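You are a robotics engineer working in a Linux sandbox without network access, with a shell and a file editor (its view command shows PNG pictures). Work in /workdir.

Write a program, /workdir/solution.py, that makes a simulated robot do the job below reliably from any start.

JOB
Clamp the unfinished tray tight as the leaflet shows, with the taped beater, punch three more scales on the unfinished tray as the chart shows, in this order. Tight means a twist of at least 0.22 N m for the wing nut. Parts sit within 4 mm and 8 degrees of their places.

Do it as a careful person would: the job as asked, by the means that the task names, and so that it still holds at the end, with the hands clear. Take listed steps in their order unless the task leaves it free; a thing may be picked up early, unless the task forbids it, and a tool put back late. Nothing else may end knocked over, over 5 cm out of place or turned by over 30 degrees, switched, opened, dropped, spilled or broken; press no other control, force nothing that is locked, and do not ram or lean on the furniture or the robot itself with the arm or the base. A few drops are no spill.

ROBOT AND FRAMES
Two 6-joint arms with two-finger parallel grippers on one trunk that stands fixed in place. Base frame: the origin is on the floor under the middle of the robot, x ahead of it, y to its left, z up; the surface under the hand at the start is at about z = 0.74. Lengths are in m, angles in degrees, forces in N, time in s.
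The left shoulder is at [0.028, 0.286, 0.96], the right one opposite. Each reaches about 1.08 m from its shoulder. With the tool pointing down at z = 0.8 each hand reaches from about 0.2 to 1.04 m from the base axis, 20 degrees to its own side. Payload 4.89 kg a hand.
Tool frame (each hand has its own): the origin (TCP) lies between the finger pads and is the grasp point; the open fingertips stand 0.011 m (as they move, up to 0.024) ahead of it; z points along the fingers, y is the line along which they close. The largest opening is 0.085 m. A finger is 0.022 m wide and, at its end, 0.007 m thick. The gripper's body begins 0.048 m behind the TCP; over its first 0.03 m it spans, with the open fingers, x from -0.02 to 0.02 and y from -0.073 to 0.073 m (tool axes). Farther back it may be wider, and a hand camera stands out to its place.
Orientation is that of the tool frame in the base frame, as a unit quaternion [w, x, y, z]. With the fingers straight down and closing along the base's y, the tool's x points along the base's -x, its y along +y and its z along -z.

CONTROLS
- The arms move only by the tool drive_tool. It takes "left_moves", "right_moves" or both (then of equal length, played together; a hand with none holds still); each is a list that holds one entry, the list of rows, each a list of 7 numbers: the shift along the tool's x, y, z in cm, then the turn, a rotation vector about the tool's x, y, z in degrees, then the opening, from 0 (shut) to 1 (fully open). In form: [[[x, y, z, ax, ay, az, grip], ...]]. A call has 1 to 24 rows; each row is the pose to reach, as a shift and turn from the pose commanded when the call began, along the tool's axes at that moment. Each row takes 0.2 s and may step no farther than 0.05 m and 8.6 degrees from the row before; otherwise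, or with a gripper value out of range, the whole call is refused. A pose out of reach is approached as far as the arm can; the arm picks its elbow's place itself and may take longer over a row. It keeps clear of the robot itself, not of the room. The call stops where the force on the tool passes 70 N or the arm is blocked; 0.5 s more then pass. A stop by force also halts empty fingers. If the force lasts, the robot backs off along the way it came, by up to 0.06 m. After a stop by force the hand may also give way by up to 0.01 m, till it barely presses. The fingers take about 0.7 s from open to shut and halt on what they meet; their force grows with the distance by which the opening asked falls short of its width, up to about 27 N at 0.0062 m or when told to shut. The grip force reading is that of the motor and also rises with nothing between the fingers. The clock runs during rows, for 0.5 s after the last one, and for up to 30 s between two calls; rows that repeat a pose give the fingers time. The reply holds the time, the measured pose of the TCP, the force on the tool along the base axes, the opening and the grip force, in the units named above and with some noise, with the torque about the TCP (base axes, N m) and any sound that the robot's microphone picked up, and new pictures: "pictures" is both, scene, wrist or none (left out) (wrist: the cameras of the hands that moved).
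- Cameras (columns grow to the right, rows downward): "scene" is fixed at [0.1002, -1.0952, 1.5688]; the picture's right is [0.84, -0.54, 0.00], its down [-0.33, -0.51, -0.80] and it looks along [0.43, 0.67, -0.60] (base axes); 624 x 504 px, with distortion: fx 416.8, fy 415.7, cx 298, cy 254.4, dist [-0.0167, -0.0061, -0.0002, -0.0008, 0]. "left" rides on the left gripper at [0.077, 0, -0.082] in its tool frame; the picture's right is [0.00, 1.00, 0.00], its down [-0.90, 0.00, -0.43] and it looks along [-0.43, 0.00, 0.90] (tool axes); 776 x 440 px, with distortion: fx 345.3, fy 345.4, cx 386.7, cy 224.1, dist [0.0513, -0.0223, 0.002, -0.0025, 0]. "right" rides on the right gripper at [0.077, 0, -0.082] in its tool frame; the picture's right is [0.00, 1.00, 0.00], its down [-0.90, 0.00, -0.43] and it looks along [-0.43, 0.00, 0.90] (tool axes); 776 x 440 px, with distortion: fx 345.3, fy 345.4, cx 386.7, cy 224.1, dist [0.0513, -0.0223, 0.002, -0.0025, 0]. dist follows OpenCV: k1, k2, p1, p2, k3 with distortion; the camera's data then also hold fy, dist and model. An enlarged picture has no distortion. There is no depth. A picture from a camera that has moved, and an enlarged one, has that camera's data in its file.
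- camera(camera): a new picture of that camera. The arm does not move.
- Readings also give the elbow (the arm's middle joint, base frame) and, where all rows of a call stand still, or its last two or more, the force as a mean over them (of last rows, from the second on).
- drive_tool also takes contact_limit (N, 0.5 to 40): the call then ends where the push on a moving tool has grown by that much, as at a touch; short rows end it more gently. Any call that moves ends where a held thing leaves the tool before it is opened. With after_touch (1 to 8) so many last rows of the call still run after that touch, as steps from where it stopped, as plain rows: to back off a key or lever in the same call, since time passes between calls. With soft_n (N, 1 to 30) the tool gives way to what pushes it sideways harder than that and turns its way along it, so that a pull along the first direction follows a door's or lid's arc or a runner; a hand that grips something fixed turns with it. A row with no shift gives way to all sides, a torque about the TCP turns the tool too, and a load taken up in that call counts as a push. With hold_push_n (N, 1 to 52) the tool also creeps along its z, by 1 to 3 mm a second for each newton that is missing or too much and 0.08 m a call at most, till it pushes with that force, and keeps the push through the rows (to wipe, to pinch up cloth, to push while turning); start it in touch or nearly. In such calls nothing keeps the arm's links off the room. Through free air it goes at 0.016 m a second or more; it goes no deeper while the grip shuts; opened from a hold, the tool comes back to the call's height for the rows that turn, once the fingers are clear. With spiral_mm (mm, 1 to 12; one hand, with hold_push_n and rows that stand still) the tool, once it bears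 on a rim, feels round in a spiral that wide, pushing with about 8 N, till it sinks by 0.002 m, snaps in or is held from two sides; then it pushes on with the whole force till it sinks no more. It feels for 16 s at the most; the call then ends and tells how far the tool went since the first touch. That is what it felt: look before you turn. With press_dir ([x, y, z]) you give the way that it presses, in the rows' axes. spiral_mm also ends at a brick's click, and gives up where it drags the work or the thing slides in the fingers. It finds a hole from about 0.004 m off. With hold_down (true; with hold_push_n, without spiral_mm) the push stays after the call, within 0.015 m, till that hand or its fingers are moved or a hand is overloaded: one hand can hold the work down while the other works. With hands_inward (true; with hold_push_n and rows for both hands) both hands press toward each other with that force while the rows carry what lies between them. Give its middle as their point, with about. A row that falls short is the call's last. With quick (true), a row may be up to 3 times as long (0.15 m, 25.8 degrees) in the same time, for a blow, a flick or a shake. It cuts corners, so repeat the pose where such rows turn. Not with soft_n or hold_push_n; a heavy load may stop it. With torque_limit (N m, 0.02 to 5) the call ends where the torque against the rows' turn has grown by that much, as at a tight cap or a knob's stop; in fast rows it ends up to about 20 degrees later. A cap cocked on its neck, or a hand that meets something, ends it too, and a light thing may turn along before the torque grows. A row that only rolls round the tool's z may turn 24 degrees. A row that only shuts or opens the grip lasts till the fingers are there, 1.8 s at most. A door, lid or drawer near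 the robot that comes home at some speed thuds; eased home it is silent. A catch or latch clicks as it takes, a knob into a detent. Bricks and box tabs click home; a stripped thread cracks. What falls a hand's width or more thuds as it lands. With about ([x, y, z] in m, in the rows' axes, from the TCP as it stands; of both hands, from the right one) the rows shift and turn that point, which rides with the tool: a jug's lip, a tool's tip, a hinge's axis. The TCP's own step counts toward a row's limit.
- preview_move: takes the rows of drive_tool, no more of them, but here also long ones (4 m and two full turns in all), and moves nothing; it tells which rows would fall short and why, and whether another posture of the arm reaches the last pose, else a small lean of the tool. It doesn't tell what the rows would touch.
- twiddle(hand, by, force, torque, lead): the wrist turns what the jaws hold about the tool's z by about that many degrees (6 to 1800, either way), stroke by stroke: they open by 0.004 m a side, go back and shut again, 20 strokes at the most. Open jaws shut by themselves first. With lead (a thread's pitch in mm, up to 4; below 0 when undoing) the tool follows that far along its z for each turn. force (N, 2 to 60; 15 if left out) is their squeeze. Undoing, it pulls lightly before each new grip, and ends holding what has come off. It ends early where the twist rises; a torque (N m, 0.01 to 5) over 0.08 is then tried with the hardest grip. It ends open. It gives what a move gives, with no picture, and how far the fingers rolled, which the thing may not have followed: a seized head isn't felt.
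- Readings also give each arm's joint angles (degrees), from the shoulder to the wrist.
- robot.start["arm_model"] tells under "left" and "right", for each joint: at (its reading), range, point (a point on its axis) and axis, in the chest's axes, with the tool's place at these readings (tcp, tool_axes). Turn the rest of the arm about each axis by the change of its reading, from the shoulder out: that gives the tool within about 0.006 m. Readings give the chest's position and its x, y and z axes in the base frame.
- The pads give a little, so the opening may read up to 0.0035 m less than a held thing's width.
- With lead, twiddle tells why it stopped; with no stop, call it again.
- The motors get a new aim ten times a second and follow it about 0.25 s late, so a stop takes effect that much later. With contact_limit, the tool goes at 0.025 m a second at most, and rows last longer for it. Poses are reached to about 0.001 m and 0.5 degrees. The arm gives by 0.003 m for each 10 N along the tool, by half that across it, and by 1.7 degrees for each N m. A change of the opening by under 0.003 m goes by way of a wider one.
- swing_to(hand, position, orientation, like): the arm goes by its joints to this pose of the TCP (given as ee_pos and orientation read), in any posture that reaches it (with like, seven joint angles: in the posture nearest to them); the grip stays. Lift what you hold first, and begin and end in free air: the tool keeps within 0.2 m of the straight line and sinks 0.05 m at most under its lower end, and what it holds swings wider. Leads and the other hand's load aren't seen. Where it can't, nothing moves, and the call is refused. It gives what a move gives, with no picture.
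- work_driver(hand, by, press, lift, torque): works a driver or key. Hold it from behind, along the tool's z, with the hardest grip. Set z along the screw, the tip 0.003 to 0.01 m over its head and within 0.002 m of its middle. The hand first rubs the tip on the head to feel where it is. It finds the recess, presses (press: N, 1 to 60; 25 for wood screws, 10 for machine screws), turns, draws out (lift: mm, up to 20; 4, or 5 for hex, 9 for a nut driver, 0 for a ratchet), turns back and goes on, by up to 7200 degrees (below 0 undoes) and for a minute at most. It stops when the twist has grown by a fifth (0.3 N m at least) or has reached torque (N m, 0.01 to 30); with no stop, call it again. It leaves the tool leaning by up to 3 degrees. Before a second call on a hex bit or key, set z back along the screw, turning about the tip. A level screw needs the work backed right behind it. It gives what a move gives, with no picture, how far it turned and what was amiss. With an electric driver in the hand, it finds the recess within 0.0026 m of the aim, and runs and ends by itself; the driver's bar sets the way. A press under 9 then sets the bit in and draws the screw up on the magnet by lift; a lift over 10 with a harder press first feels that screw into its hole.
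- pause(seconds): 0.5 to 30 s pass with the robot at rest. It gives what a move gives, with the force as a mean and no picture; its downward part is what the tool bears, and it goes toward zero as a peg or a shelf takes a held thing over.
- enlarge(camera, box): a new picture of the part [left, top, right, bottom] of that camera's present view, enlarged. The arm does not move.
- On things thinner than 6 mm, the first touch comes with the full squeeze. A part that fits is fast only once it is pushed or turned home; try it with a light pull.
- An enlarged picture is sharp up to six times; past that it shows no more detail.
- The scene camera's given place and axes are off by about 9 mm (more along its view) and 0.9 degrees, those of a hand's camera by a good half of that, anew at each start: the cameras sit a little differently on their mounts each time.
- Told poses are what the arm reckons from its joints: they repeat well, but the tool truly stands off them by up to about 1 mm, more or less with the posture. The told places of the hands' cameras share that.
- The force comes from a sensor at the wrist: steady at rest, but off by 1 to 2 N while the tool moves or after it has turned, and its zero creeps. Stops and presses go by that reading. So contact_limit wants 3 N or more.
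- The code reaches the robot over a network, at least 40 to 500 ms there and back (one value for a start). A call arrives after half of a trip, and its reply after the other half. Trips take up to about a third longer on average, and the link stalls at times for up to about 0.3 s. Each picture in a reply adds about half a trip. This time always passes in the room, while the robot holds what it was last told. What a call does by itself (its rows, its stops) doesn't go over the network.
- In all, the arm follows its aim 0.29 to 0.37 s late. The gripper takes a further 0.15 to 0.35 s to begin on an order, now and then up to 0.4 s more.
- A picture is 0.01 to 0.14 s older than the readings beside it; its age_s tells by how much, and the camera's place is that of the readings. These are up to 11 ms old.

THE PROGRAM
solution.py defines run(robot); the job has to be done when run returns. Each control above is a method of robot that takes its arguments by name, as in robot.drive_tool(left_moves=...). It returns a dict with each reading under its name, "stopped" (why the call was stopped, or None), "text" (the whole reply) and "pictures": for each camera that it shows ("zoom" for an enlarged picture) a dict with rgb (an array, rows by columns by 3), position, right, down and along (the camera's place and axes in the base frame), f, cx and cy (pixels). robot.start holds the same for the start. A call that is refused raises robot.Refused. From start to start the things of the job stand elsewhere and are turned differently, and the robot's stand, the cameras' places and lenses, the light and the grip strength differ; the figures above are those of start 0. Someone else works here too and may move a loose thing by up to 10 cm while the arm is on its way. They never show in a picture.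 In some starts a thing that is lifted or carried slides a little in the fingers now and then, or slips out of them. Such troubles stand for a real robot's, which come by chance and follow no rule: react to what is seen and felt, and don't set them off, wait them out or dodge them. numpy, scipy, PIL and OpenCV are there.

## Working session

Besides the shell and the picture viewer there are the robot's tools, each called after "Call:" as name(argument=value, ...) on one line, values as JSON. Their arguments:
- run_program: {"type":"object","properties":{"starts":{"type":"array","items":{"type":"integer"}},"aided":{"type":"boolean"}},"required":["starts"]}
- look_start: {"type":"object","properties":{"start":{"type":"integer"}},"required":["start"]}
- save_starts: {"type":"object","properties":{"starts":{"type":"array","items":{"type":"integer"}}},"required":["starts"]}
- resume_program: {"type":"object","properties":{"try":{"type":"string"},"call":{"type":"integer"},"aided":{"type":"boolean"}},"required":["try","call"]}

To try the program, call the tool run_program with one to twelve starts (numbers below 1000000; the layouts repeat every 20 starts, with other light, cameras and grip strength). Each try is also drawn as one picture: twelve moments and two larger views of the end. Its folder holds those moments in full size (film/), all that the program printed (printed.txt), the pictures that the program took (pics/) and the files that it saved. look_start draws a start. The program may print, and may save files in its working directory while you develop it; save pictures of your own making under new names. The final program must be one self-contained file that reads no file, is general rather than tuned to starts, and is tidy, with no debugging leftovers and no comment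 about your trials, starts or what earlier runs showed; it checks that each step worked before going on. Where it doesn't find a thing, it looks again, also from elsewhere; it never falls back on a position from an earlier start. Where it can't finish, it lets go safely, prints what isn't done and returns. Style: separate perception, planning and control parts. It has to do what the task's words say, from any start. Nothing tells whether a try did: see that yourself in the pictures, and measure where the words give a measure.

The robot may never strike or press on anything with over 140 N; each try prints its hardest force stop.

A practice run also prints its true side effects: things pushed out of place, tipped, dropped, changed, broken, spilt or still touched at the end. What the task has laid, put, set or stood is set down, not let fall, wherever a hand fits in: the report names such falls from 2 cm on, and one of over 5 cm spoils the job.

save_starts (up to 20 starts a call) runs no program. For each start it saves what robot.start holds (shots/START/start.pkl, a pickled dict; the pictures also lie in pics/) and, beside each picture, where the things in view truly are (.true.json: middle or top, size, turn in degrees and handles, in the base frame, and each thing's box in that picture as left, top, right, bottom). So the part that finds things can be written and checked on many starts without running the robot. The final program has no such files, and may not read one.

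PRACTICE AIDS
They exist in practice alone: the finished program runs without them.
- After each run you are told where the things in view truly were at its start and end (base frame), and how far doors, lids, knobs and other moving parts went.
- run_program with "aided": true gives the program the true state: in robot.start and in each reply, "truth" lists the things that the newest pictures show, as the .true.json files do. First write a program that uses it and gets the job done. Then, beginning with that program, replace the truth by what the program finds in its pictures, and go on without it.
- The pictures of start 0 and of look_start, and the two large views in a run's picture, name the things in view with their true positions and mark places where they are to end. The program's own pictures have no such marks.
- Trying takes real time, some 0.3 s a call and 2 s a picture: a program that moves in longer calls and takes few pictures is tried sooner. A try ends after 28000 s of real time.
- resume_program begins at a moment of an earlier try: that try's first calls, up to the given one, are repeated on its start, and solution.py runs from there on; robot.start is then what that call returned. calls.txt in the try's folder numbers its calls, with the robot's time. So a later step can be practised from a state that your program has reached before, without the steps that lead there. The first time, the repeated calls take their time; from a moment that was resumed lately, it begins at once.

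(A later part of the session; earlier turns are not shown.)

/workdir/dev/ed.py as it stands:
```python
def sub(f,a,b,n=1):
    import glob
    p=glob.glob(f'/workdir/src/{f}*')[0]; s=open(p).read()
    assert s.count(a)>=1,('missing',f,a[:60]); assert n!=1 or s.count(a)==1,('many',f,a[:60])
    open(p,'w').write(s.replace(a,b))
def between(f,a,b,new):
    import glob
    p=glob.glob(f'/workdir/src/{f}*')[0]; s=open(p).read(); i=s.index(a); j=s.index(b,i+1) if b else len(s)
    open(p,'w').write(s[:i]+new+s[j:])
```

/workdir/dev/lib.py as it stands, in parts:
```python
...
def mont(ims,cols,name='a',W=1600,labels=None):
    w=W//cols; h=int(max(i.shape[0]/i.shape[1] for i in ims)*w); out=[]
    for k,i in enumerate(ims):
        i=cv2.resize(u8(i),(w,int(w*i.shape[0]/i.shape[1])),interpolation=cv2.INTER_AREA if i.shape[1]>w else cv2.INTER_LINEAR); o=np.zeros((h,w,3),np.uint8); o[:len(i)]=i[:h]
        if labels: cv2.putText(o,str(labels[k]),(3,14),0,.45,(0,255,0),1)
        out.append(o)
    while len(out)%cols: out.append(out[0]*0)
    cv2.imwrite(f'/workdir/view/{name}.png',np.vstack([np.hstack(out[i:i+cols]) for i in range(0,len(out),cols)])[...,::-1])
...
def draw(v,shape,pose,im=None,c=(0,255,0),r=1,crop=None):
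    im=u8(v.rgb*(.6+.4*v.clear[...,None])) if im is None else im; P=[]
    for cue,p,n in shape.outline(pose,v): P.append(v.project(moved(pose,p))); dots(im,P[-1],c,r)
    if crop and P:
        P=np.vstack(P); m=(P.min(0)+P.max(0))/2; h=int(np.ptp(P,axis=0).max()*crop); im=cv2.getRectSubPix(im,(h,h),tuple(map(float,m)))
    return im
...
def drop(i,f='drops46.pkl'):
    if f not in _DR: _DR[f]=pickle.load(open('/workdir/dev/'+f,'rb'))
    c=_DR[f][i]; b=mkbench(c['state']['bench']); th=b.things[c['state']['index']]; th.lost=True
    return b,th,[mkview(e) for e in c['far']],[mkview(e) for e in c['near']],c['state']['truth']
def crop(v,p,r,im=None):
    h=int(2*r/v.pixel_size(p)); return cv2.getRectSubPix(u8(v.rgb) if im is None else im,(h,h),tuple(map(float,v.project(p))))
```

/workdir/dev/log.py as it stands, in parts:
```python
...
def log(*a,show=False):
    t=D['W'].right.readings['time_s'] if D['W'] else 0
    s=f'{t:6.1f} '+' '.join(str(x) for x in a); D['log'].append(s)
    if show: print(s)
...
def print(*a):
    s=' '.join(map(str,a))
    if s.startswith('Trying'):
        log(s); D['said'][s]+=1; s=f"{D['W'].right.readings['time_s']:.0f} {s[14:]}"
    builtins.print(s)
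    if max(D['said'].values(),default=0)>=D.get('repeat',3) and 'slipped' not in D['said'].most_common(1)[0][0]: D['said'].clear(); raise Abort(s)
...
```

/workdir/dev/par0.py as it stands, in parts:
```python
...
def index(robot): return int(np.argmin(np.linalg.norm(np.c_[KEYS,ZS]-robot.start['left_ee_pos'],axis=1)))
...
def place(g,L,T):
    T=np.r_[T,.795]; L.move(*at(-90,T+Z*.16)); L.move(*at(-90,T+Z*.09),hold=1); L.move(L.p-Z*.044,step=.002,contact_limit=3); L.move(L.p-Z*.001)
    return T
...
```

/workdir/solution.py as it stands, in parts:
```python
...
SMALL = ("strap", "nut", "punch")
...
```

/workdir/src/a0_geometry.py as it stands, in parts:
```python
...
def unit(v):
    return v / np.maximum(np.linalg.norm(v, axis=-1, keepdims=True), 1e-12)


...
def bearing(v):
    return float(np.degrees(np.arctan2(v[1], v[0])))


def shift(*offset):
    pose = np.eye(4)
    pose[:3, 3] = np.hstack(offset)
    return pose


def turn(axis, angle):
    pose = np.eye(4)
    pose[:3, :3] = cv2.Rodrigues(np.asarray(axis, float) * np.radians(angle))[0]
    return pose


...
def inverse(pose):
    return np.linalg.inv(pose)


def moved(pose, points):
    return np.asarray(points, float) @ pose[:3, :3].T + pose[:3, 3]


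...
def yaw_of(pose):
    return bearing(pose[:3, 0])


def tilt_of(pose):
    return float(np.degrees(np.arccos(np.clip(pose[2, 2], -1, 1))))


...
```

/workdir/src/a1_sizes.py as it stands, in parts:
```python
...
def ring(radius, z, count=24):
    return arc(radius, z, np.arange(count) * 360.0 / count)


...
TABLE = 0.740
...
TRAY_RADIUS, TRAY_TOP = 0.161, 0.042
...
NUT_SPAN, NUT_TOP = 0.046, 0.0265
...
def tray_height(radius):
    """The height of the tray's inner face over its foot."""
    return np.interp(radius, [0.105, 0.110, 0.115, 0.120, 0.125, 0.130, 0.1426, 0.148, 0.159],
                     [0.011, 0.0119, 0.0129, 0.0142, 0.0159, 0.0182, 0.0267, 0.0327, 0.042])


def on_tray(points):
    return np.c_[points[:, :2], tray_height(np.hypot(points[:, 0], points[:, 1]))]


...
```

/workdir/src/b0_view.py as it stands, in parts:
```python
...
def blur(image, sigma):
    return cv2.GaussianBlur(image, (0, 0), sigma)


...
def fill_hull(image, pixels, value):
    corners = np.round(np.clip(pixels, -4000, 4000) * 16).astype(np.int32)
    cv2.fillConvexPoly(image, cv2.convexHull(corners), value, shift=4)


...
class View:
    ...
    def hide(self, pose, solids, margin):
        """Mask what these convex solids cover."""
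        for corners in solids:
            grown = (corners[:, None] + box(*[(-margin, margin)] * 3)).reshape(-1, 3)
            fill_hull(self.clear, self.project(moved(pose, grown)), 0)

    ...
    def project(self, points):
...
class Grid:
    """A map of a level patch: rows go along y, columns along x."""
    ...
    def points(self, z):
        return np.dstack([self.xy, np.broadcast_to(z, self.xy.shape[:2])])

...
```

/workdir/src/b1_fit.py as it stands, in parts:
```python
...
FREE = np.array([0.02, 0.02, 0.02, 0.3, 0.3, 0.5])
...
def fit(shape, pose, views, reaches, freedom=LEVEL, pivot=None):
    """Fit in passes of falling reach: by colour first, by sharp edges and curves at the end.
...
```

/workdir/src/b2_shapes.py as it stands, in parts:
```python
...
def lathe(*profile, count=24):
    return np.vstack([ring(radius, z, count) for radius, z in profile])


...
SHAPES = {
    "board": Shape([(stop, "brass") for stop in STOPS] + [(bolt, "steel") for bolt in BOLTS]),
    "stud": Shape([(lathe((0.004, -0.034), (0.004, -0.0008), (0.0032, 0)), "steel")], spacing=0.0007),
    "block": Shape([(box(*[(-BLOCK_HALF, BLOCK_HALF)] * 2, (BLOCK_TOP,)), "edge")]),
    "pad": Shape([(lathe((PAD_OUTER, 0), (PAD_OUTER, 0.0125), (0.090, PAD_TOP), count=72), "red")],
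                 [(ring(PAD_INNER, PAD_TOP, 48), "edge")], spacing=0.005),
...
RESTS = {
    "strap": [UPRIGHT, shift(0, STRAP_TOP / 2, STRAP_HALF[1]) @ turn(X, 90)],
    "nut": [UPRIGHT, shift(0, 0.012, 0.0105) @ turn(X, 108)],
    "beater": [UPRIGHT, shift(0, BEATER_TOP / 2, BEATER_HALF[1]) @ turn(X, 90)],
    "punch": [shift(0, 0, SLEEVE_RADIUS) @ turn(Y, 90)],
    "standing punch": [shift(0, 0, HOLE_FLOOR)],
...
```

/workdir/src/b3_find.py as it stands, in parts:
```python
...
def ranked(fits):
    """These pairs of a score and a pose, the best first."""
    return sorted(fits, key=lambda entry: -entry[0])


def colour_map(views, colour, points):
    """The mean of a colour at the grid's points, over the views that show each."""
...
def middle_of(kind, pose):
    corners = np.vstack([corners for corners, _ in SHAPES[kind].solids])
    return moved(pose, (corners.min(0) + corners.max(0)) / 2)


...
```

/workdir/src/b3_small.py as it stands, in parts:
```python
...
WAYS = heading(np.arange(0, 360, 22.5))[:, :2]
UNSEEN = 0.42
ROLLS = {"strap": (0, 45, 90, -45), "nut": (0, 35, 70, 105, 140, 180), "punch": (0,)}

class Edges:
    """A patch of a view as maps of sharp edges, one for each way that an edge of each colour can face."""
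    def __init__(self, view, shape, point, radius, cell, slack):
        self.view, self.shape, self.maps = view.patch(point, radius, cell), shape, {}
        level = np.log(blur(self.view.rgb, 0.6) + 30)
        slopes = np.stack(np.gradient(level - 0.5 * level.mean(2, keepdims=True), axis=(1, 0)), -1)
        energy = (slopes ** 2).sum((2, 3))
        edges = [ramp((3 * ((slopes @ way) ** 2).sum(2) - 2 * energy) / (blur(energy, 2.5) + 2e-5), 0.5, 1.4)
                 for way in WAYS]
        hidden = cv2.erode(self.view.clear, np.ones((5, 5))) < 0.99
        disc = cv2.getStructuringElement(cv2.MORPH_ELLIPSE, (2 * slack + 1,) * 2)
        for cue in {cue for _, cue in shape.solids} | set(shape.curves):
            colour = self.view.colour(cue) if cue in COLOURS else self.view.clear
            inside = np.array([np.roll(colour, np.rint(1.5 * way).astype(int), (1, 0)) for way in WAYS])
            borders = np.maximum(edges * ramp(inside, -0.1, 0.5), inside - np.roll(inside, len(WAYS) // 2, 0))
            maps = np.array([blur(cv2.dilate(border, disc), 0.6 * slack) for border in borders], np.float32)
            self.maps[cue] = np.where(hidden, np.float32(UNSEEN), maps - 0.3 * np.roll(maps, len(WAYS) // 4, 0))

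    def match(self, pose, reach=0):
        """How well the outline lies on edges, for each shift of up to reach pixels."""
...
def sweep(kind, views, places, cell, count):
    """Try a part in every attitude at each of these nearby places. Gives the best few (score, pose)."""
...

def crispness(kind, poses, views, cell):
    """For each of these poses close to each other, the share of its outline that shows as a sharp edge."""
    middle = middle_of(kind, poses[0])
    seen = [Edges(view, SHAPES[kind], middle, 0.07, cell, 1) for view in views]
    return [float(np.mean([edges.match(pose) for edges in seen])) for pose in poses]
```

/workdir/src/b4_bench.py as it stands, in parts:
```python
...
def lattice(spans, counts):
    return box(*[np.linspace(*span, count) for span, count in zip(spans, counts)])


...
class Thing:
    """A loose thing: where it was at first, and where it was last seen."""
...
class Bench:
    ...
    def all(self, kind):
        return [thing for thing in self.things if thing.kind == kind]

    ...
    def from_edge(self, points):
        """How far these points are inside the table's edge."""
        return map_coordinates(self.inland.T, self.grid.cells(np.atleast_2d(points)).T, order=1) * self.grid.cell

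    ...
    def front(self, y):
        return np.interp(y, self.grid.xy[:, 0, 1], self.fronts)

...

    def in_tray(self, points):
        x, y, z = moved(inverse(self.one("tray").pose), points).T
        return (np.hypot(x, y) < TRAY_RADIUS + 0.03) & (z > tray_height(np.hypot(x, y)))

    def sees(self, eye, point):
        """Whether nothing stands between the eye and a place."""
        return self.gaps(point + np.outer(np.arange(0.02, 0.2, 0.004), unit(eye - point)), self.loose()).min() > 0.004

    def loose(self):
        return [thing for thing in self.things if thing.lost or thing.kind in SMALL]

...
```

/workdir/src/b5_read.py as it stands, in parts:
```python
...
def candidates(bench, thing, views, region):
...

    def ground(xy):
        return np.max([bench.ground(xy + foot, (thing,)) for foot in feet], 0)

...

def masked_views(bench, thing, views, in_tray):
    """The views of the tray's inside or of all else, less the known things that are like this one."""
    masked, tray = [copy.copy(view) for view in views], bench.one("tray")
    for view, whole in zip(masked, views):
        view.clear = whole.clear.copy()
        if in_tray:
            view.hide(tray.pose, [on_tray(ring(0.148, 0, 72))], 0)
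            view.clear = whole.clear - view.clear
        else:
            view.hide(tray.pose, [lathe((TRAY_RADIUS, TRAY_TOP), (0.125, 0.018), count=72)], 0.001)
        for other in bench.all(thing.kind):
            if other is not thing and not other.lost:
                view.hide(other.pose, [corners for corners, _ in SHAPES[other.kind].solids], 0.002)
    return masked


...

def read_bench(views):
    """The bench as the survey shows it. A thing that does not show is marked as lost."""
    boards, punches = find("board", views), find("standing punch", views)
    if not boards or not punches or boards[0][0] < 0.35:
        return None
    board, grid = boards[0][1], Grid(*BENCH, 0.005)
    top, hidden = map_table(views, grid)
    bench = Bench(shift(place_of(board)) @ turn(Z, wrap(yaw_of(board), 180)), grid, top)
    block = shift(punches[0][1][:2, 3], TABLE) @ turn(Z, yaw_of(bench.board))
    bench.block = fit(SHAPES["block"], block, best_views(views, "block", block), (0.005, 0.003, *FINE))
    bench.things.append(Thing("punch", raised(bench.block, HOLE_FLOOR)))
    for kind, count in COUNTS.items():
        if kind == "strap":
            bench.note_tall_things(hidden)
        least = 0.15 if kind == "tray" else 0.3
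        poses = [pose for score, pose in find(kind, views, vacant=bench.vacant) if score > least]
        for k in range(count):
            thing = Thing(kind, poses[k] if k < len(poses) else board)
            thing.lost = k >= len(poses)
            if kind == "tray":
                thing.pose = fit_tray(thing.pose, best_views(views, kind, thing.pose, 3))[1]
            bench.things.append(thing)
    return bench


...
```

```bash
cd /workdir/dev; grep -n "def tray_height" -A6 ../src/a1_sizes.py; python - <<'E'
from ed import *
sub('b4','''    def in_tray(self, points):
        x, y, z = moved(inverse(self.one("tray").pose), points).T
        return (np.hypot(x, y) < TRAY_RADIUS + 0.03) & (z > tray_height(np.hypot(x, y)))
''','''    def over_tray(self, points):
        """Which of these points are in the tray or higher than its rim, so that it cannot hide them."""
        x, y, z = moved(inverse(self.one("tray").pose), points).T
        return (z > tray_height(np.hypot(x, y))) | self.one("tray").lost
''')
between('b4','    def sees(','    def ground(','''    def sees(self, eye, point):
        """Whether nothing large stands between the eye and a place."""
        sight = point + np.outer(np.arange(0.025, 0.2, 0.004), unit(eye - point))
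        return self.gaps(sight, [thing for thing in self.things if thing.lost or thing.kind in SMALL]).min() > 0.004

''')
sub('b3_small','level = np.log(blur(self.view.rgb, 0.6) + 30)','level = np.log(blur(cv2.morphologyEx(self.view.rgb, cv2.MORPH_OPEN, np.ones((3, 3))), 0.6) + 30)')
sub('b2','shift(0, 0.012, 0.0105) @ turn(X, 108)]','shift(0, 0.012, 0.0103) @ turn(X, 103), shift(0, 0, NUT_TOP) @ turn(X, 180)]')
s=open('/workdir/src/b5_read.py').read(); i=s.index('def masked_views'); j=s.index('def read_bench'); open('/workdir/src/b5_read.py','w').write(s[:i]+s[j:])
between('b3_small','def crispness',None,'''def crispness(kind, poses, views, cell=0.0006):
    """For each of some poses close together, the share of its outline that shows as a sharp edge."""
    seen = [Edges(view, SHAPES[kind], middle_of(kind, poses[0]), 0.07, cell, 1) for view in views]
    return [float(np.mean([edges.match(pose) for edges in seen])) for pose in poses]


def masked_views(bench, thing, views, over_tray):
    """The views less the known things that are like this one, and less the tray or just its rim."""
    masked, tray = [copy.copy(view) for view in views], bench.one("tray")
    for view, whole in zip(masked, views):
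        view.clear = np.ones_like(whole.clear)
        if not tray.lost:
            view.hide(tray.pose, [lathe((TRAY_RADIUS, TRAY_TOP), (0.125, 0.018), count=72)], 0.001)
        if over_tray:
            fill_hull(view.clear, view.project(moved(tray.pose, on_tray(ring(0.148, 0, 72)))), 1)
        for other in bench.all(thing.kind):
            if other is not thing and not other.lost:
                view.hide(other.pose, [corners for corners, _ in SHAPES[other.kind].solids], 0.002)
        view.clear *= whole.clear
    return masked


def resting_places(bench, thing, places):
    """Those of the places where a fallen part's middle can be: close to something, and inside nothing."""
    gaps = np.minimum(bench.gaps(places, [other for other in bench.things if other is thing or other.lost]),
                      places[:, 2] - TABLE)
    on_table = (bench.from_edge(places) > 0) & (places[:, 0] < bench.front(places[:, 1]) + 0.02)
    return places[(gaps > 0.001) & (gaps < 0.026) & on_table]


def small_candidates(bench, thing, views, region):
    """Where in this region a small part may lie or lean: (score, pose), the best first."""
    found, kind, shape = [], thing.kind, SHAPES[thing.kind]
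    tile = lattice(((0, 0.069), (0, 0.069), (0.006, 0.126)), (24, 24, 25))
    for over_tray in (False, True):
        seen, rough = masked_views(bench, thing, views, over_tray), []
        for corner in Grid(*region, 0.072).points(TABLE).reshape(-1, 3):
            coloured = colour_map(seen, shape.solids[0][1], corner + tile[None])[0] > 0.3
            places = resting_places(bench, thing, corner + tile[coloured & (bench.over_tray(corner + tile) == over_tray)])
            rough += sweep(kind, seen, places, 0.0018, 1) if len(places) > 5 else []
        for score, pose in ranked(rough)[:10]:
            pose = fit(shape, pose, seen, SHARP, FREE)
            found.append(((score + crispness(kind, [pose], seen, 0.0012)[0]) / 2, pose))
    return [entry for entry in ranked(found) if entry[0] > CRISP[kind] - 0.06]


def at_rest(bench, thing, pose):
    """The level way of lying on the ground that is nearest to this pose."""
    rest = max(RESTS[thing.kind], key=lambda rest: rest[2, :3] @ pose[2, :3])
    lying, middle = turn(Z, yaw_of(pose @ inverse(rest))) @ rest, middle_of(thing.kind, pose)
    return shift((middle - middle_of(thing.kind, lying))[:2], bench.ground(middle[:2])) @ lying


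def locate_small(bench, thing, point, views):
    """From close views, how a small part lies near a point: (score, pose)."""
    kind, shape = thing.kind, SHAPES[thing.kind]
    views = masked_views(bench, thing, views, bench.over_tray(point))
    places = np.vstack([point, resting_places(bench, thing, point + lattice([(-0.02, 0.02)] * 3, [27] * 3))])
    poses = [fit(shape, pose, views, SHARP, FREE) for _, pose in sweep(kind, views, places, 0.001, 10)]
    score, pose = ranked(zip(crispness(kind, poses, views), poses))[0]
    if kind == "punch":
        pose = pose @ turn(Z, bearing(-pose[2, :3]))
    level = fit(shape, at_rest(bench, thing, pose), views, SHARP)
    return ranked([(score, pose), (crispness(kind, [level], views)[0] + 0.04, level)])[0]


''')
sub('b3_small','UNSEEN = 0.42\n','UNSEEN, CRISP = 0.42, {"strap": 0.66, "nut": 0.52, "punch": 0.52}\nSHARP = (0.0025, 0.0025, 0.0015, 0.001)\n')
E
cat > t23.py <<'E'
from lib import *
def one(i):
    b,th,far,near,t=drop(i); c=np.array(t['centre']); kind=th.kind
    if not near or i==9: return
    rng=np.random.default_rng(i); g=c+rng.uniform(-.008,.008,3)*[1,1,.3]; t0=time.time()
    S,p=locate_small(b,th,g,near)
    e=(Thing(kind,p).middle()-c)*1000; fp=''
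    for k in SMALL:
        if all(np.linalg.norm(o['centre']-c)>.07 for v in near for o in v.truth if k in o['name']):
            o=b.one(k); fp+=f' {k[0]}{locate_small(b,o,g,near)[0]:.2f}'
    print(i,kind,f'{S:.2f} err',e.round(1),f'tilt {tilt_of(p):.0f}/{t["tilt"]} |',fp,flush=True)
if __name__=='__main__':
    import multiprocessing as mp
    I=[int(a) for a in sys.argv[1:]] or range(55)
    with mp.Pool(2) as P: R=P.map(one,I,1)
E
export OMP_NUM_THREADS=1; timeout 570 python t23.py | sort -k2,2 -k1,1n
```

```text
55:def tray_height(radius):
56-    """The height of the tray's inner face over its foot."""
57-    return np.interp(radius, [0.105, 0.110, 0.115, 0.120, 0.125, 0.130, 0.1426, 0.148, 0.159],
58-                     [0.011, 0.0119, 0.0129, 0.0142, 0.0159, 0.0182, 0.0267, 0.0327, 0.042])
59-
60-
61-def on_tray(points):
2 nut 0.81 err [ 0.  -0.9  0.2] tilt 0/0 |  s0.46 p0.24
3 nut 0.77 err [ 0.7 -1.3  0.2] tilt 0/0 |  s0.42 p0.17
7 nut 0.82 err [-0.   0.2  0.7] tilt 4/4 |  s0.48 p0.21
12 nut 0.68 err [ 1.6 -0.3  1. ] tilt 105/103 |  s0.43 p0.21
13 nut 0.76 err [ 1.1 -0.2  1. ] tilt 11/11 |  s0.42 p0.21
17 nut 0.86 err [-0.2  0.5  0.2] tilt 0/0 |  p0.20
18 nut 0.88 err [-0.7 -0.   0.2] tilt 0/0 |  s0.34 p0.18
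22 nut 0.81 err [0.3 0.4 1. ] tilt 114/113 |  s0.41 p0.22
23 nut 0.51 err [ 1.1 -0.2 -6. ] tilt 95/103 |  s0.53 p0.42
27 nut 0.83 err [0.5 0.3 0.2] tilt 0/0 |  s0.40 p0.20
28 nut 0.74 err [ 0.3 -0.4  0.6] tilt 11/11 |  s0.49 p0.27
32 nut 0.62 err [-0.2 -0.8  0.3] tilt 100/103 |  s0.56 p0.21
33 nut 0.84 err [-0.3 -0.6  0.2] tilt 0/0 |  s0.42 p0.19
37 nut 0.65 err [ 0.4  0.  -0.4] tilt 11/11 |  s0.54 p0.29
38 nut 0.86 err [ 0.2 -0.2  0.7] tilt 1/0 |  s0.49 p0.22
42 nut 0.68 err [-0.2 -0.8  0.6] tilt 104/103 |  p0.25
43 nut 0.71 err [ 0.3 -0.2  0.2] tilt 0/0 |  s0.53 p0.36
47 nut 0.79 err [0.7 0.1 0.2] tilt 0/0 |  s0.48 p0.24
48 nut 0.89 err [ 0.9 -0.4  0.2] tilt 180/180 |  s0.44 p0.19
52 nut 0.80 err [-0.5  0.5  1.3] tilt 103/103 |  s0.45 p0.18
53 nut 0.78 err [-0.4  1.   0.2] tilt 0/0 |  s0.38 p0.17
4 punch 0.62 err [ 4.8 -0.3  1.5] tilt 99/90 |  s0.41
14 punch 0.78 err [ 3.6 -0.4 -0.4] tilt 90/89 |  s0.46 n0.39
19 punch 0.79 err [ 3.  -0.5 -0.4] tilt 90/90 | 
24 punch 0.65 err [ 1.4 -0.4  1. ] tilt 81/81 |  n0.39
29 punch 0.65 err [2.2 0.7 2. ] tilt 62/72 |  s0.47
34 punch 0.72 err [-1.3 -0.3  2.6] tilt 51/51 |  s0.38 n0.24
39 punch 0.78 err [-0.1  0.9 -0.4] tilt 90/89 |  n0.32
44 punch 0.65 err [ 2.5 -2.  -0.4] tilt 90/90 |  s0.57
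49 punch 0.72 err [2.1 1.1 1.6] tilt 101/99 |  s0.48 n0.42
54 punch 0.76 err [ 1.   1.8 -0.4] tilt 90/90 |  n0.44
0 strap 0.97 err [ 0.2 -0.   0. ] tilt 0/0 |  n0.46 p0.44
1 strap 0.86 err [ 0.4 -0.6  0. ] tilt 0/0 |  n0.12 p0.25
6 strap 0.86 err [0.6 0.4 0. ] tilt 0/0 |  n0.11 p0.17
10 strap 0.89 err [0.3 0.5 0.7] tilt 5/4 |  n0.11 p0.22
11 strap 0.92 err [ 1.5 -1.2  0. ] tilt 0/0 |  n0.11 p0.25
15 strap 0.95 err [-0.7 -0.   0. ] tilt 0/0 |  n0.11 p0.21
16 strap 0.87 err [-0.3  0.1  0. ] tilt 0/0 |  n0.11 p0.18
20 strap 0.98 err [ 0.4 -0.   0. ] tilt 0/0 |  n0.12 p0.21
21 strap 0.74 err [ 0.3 -0.2 -0.1] tilt 28/28 |  n0.11 p0.31
25 strap 0.84 err [0.2 0.4 0. ] tilt 0/1 |  n0.11 p0.18
26 strap 0.90 err [-0.1 -0.   0. ] tilt 0/180 |  n0.24 p0.34
30 strap 0.67 err [10.7 16.8 18.5] tilt 81/180 |  n0.42 p0.46
31 strap 0.91 err [0.9 0.3 0. ] tilt 0/0 |  n0.11 p0.27
35 strap 0.93 err [ 0.3 -0.5  0. ] tilt 0/0 |  n0.11 p0.21
36 strap 0.84 err [ 0.1 -0.   0.3] tilt 31/30 |  n0.11 p0.20
40 strap 0.93 err [-0.3 -1.   1. ] tilt 4/3 |  n0.11 p0.24
41 strap 0.91 err [ 0.1 -1.6  0. ] tilt 0/0 |  n0.11 p0.19
45 strap 0.75 err [-0.2 -0.4  1.3] tilt 9/10 |  n0.21 p0.24
46 strap 0.86 err [-1.6 -1.   2.1] tilt 86/90 |  n0.10 p0.28
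50 strap 0.85 err [-0.6  0.8  0.6] tilt 3/6 |  n0.10 p0.18
51 strap 0.84 err [0.5 1.1 0. ] tilt 0/0 |  n0.12 p0.19
```

```bash
cd /workdir/dev; cat > t25.py <<'E'
from lib import *
ims=[]
for i in [14,19,39,44,54]:
    b,th,far,near,t=drop(i); c=np.array(t['centre'])
    S,p=locate_small(b,th,c,near); print(i,((Thing('punch',p).middle()-c)@p[:3,:3]*1000).round(1))
    ims+=[crop(v,c,.055,draw(v,SHAPES['punch'],p,r=.7)) for v in near]
mont(ims[:8],4)
E
export OMP_NUM_THREADS=1; python t25.py
```

```text
14 [ 0.4 -0.8 -2.3]
19 [ 0.4 -0.3 -3. ]
39 [ 0.4  0.2 -0.9]
44 [ 0.4  1.6 -2.7]
54 [ 0.4 -1.3 -1.6]
```

View /workdir/view/a.png

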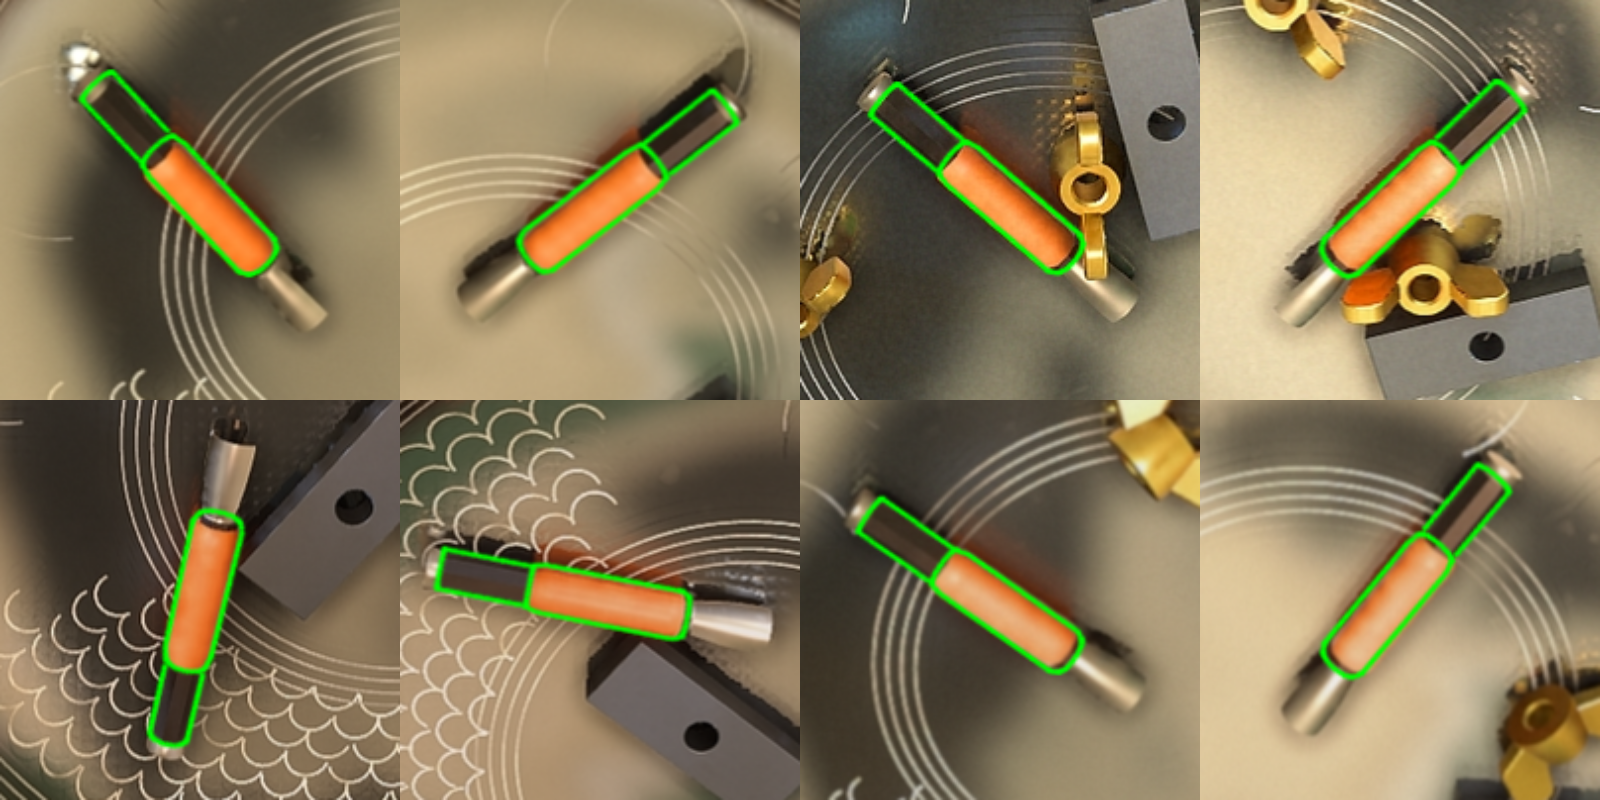

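```bash
cd /workdir; sed -n 1,112p src/b6_cuts.py; sed -n 41,54p src/a1_sizes.py
```

```text
# ---- The tools at work, and their cuts -------------------------------------------------


def tie_to_tray(view, tray):
    """Shift a view so that the chasing shows exactly where the tray is believed to be."""
    offsets = lattice(((-0.005, 0.005), (-0.005, 0.005), (0, 0)), (21, 21, 1))
    pixels = view.project(moved(tray, np.vstack(FIELD + RINGS)) + offsets[:, None])
    lines = line_map(view, view.on_level([np.array(view.rgb.shape[1::-1]) / 2], tray[2, 3] + tray_height(0))[0])
    hits = sample(lines, pixels).sum(1) / (sample(view.clear, pixels).sum(1) + 30)
    rough = shift(offsets[hits.argmax()]) @ tray
    seen = fit(SHAPES["chasing"], rough, [view], (0.0012, 0.0008), np.array([0.003, 0.003, 0, 0, 0, 0]))
    view.pose = tray @ inverse(seen) @ view.pose


def locate_beater(pose, view):
    """The held beater's pose, by its tape, however a blow has turned it."""
    starts = [view.tool @ shift(slide, 0, 0) @ turn(Y, pitch) @ inverse(view.tool) @ pose
              for pitch in (0, -12, 12, -25, 25) for slide in (0, -0.015)]
    fits = [fit(SHAPES["tape"], start, [view], COARSE + FINE, BETWEEN_PADS, view.tool) for start in starts]
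    return max(fits, key=lambda pose: likeness(SHAPES["tape"], pose, [view]))


def flanks(radius):
    return box((0,), (-radius, radius), (0.028, 0.030, 0.032, 0.034))


# The borders by which the held punch is known from either side: (colour, points on it, points beside it).
FRONT_MARKS = [("orange", arc(0.0054, 0.0268), arc(0.0054, 0.0238)),
               ("orange", flanks(0.0060), flanks(0.0074)),
               ("orange", arc(0.0052, 0.0675), arc(0.0052, 0.0695)),
               ("black", arc(0.0056, 0.0925), arc(0.0056, 0.0945)),
               ("black", arc(-0.0063, PUNCH_LENGTH), arc(-0.0049, PUNCH_LENGTH))]
BACK_MARKS = [("orange", arc(-0.0058, 0.0253), arc(-0.0058, 0.0241)),
              ("orange", flanks(0.0062), flanks(0.0072))]


def match_marks(marks, pose, view, *passes):
    """How well the punch's marks fit a view at best, and its pose then.

    Each pass gives the reach and the step of a search along x, y and z in mm, and in pitch.
    """
    def shown(cue, points):
        placed = (points - foot) @ turns.as_matrix().transpose(0, 2, 1) + foot + tries[:, None, :3] / 1000
        return sample(blur(view.colour(cue), width), view.project(moved(pose, placed))).mean(1)

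    foot, width = 0.025 * Z, 0.0003 / view.pixel_size(place_of(pose))
    for spans in passes:
        tries = np.array(list(itertools.product(*(np.arange(-far, far + 1e-6, step) for far, step in spans))))
        turns = Rotation.from_rotvec(tries[:, 3:] * Y, degrees=True)
        scores = np.mean([shown(cue, inner) - shown(cue, outer) for cue, inner, outer in marks], 0)
        *offset, pitch = tries[scores.argmax()]
        pose = pose @ shift(foot + np.array(offset) / 1000) @ turn(Y, pitch) @ shift(-foot)
    return float(scores.max()), pose


def locate_punch(pose, view, slot):
    """How well the punch that stands near a slot fits the other hand's view, and its pose."""
    return match_marks(FRONT_MARKS, raised(pose, slot[2, 3] - pose[2, 3]), view,
                       ((10, 0.5), (1.5, 1.5), (0, 1), (15, 0.5)), ((0.6, 0.1), (1.6, 0.1), (0, 1), (0.8, 0.1)))


def locate_held_punch(pose, view):
    """The punch's pose as the holding hand's own camera sees it; None unless its blade points that way."""
    score, pose = match_marks(BACK_MARKS, pose, view,
                              ((0, 1), (3, 0.5), (30, 0.5), (0, 1)), ((0, 1), (0.6, 0.1), (0.6, 0.1), (0, 1)))
    collar, blade = (sample(view.rgb, view.project(moved(pose, arc(-0.005, z)))[None]).mean() for z in (0.023, 0.019))
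    return pose if score > 0.3 and blade > 1.3 * collar else None


def blade_edges(spin):
    """Points on the edges that the gouge shows from behind when turned by this angle, and a step across each."""
    def on_blade(angle):
        return abs(wrap(angle - spin)) <= 86

    def in_front(angle):
        return abs(wrap(angle)) > 89 or not on_blade(180 - angle)

    edges = [(SCALE_RADIUS * heading(angle), Z) for angle in np.arange(spin - 80.0, spin + 81, 8)
             if in_front(angle) and abs(wrap(angle, 180)) < 65]
    for z in np.arange(0.001, 0.021, 0.001):
        radius = np.interp(z, (0, 0.008, 0.016, 0.022), (0.0064, 0.0068, 0.0062, 0.0053))
        edges += [(arc(radius, z, angle), Y) for angle in (spin - 85.0, spin + 85.0, -90.0, 90.0)
                  if on_blade(angle) and in_front(angle)]
        core = np.interp(z, (0.011, 0.0225), (0.0022, 0.005))
        edges += [((0, y, z), Y) for y in (-core, core)
                  if z > 0.011 and not on_blade(180 - np.degrees(np.arcsin(y / radius)))]
    return np.array(edges).transpose(1, 0, 2) * [[[1]], [[0.00025]]]


def read_spin(pose, views):
    """By what angle the held punch is turned from this pose. Its eight flats square it in the fingers."""
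    def sharpness(spin):
        points, steps = blade_edges(spin)
        total = 0.0
        for view in views:
            seen = view.tool @ inverse(views[0].tool) @ pose
            sides = [np.log(sample(view.rgb, view.project(moved(seen, points + way * steps + offsets[:, None]))) + 30)
                     for way in (-1, 1)]
            jumps = np.linalg.norm(sides[0] - sides[1], axis=2)
            total += (jumps / (jumps + 0.2) - 0.3).sum(1)
        return total.max()

    offsets = lattice(((0, 0), (-0.002, 0.002), (-0.0015, 0.0025)), (1, 21, 21))
    pose = locate_held_punch(pose, views[0])
    return max(range(-135, 181, 45), key=sharpness)


def cut_width(view, slot):
    """The width of the bright arc near a slot, taken at its flanks; zero if there is none."""
    def profiles(centres, angles, offsets):
        arcs = (SCALE_RADIUS + offsets)[:, None] * heading(angles)[:, None]
        points = moved(slot, centres[:, None, None] + arcs)
BLOCK_HALF, BLOCK_TOP, HOLE_FLOOR = 0.032, 0.045, 0.008
PAD_OUTER, PAD_INNER, PAD_TOP = 0.0915, 0.041, 0.014
TRAY_RADIUS, TRAY_TOP = 0.161, 0.042
STRAP_HALF, STRAP_TOP = (0.033, 0.012), 0.012
NUT_SPAN, NUT_TOP = 0.046, 0.0265
BEATER_HALF, BEATER_TOP = (0.179, 0.0235), 0.030
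PUNCH_LENGTH, SLEEVE_RADIUS = 0.096, 0.0066

SCALE_RADIUS, FIELD_BEARING = 0.0064, 25.4
ROW_RADII = 0.0754 + 0.0078 * np.arange(8)
ROW_SLOTS = (36, 40, 43, 47, 51, 55, 59, 62)
FIELD_SPANS = ((-5, 5), (-6, 5), (-7, 6), (-8, 7), (-8, 7), (-10, 7), (-10, 8), (-11, 8))
```

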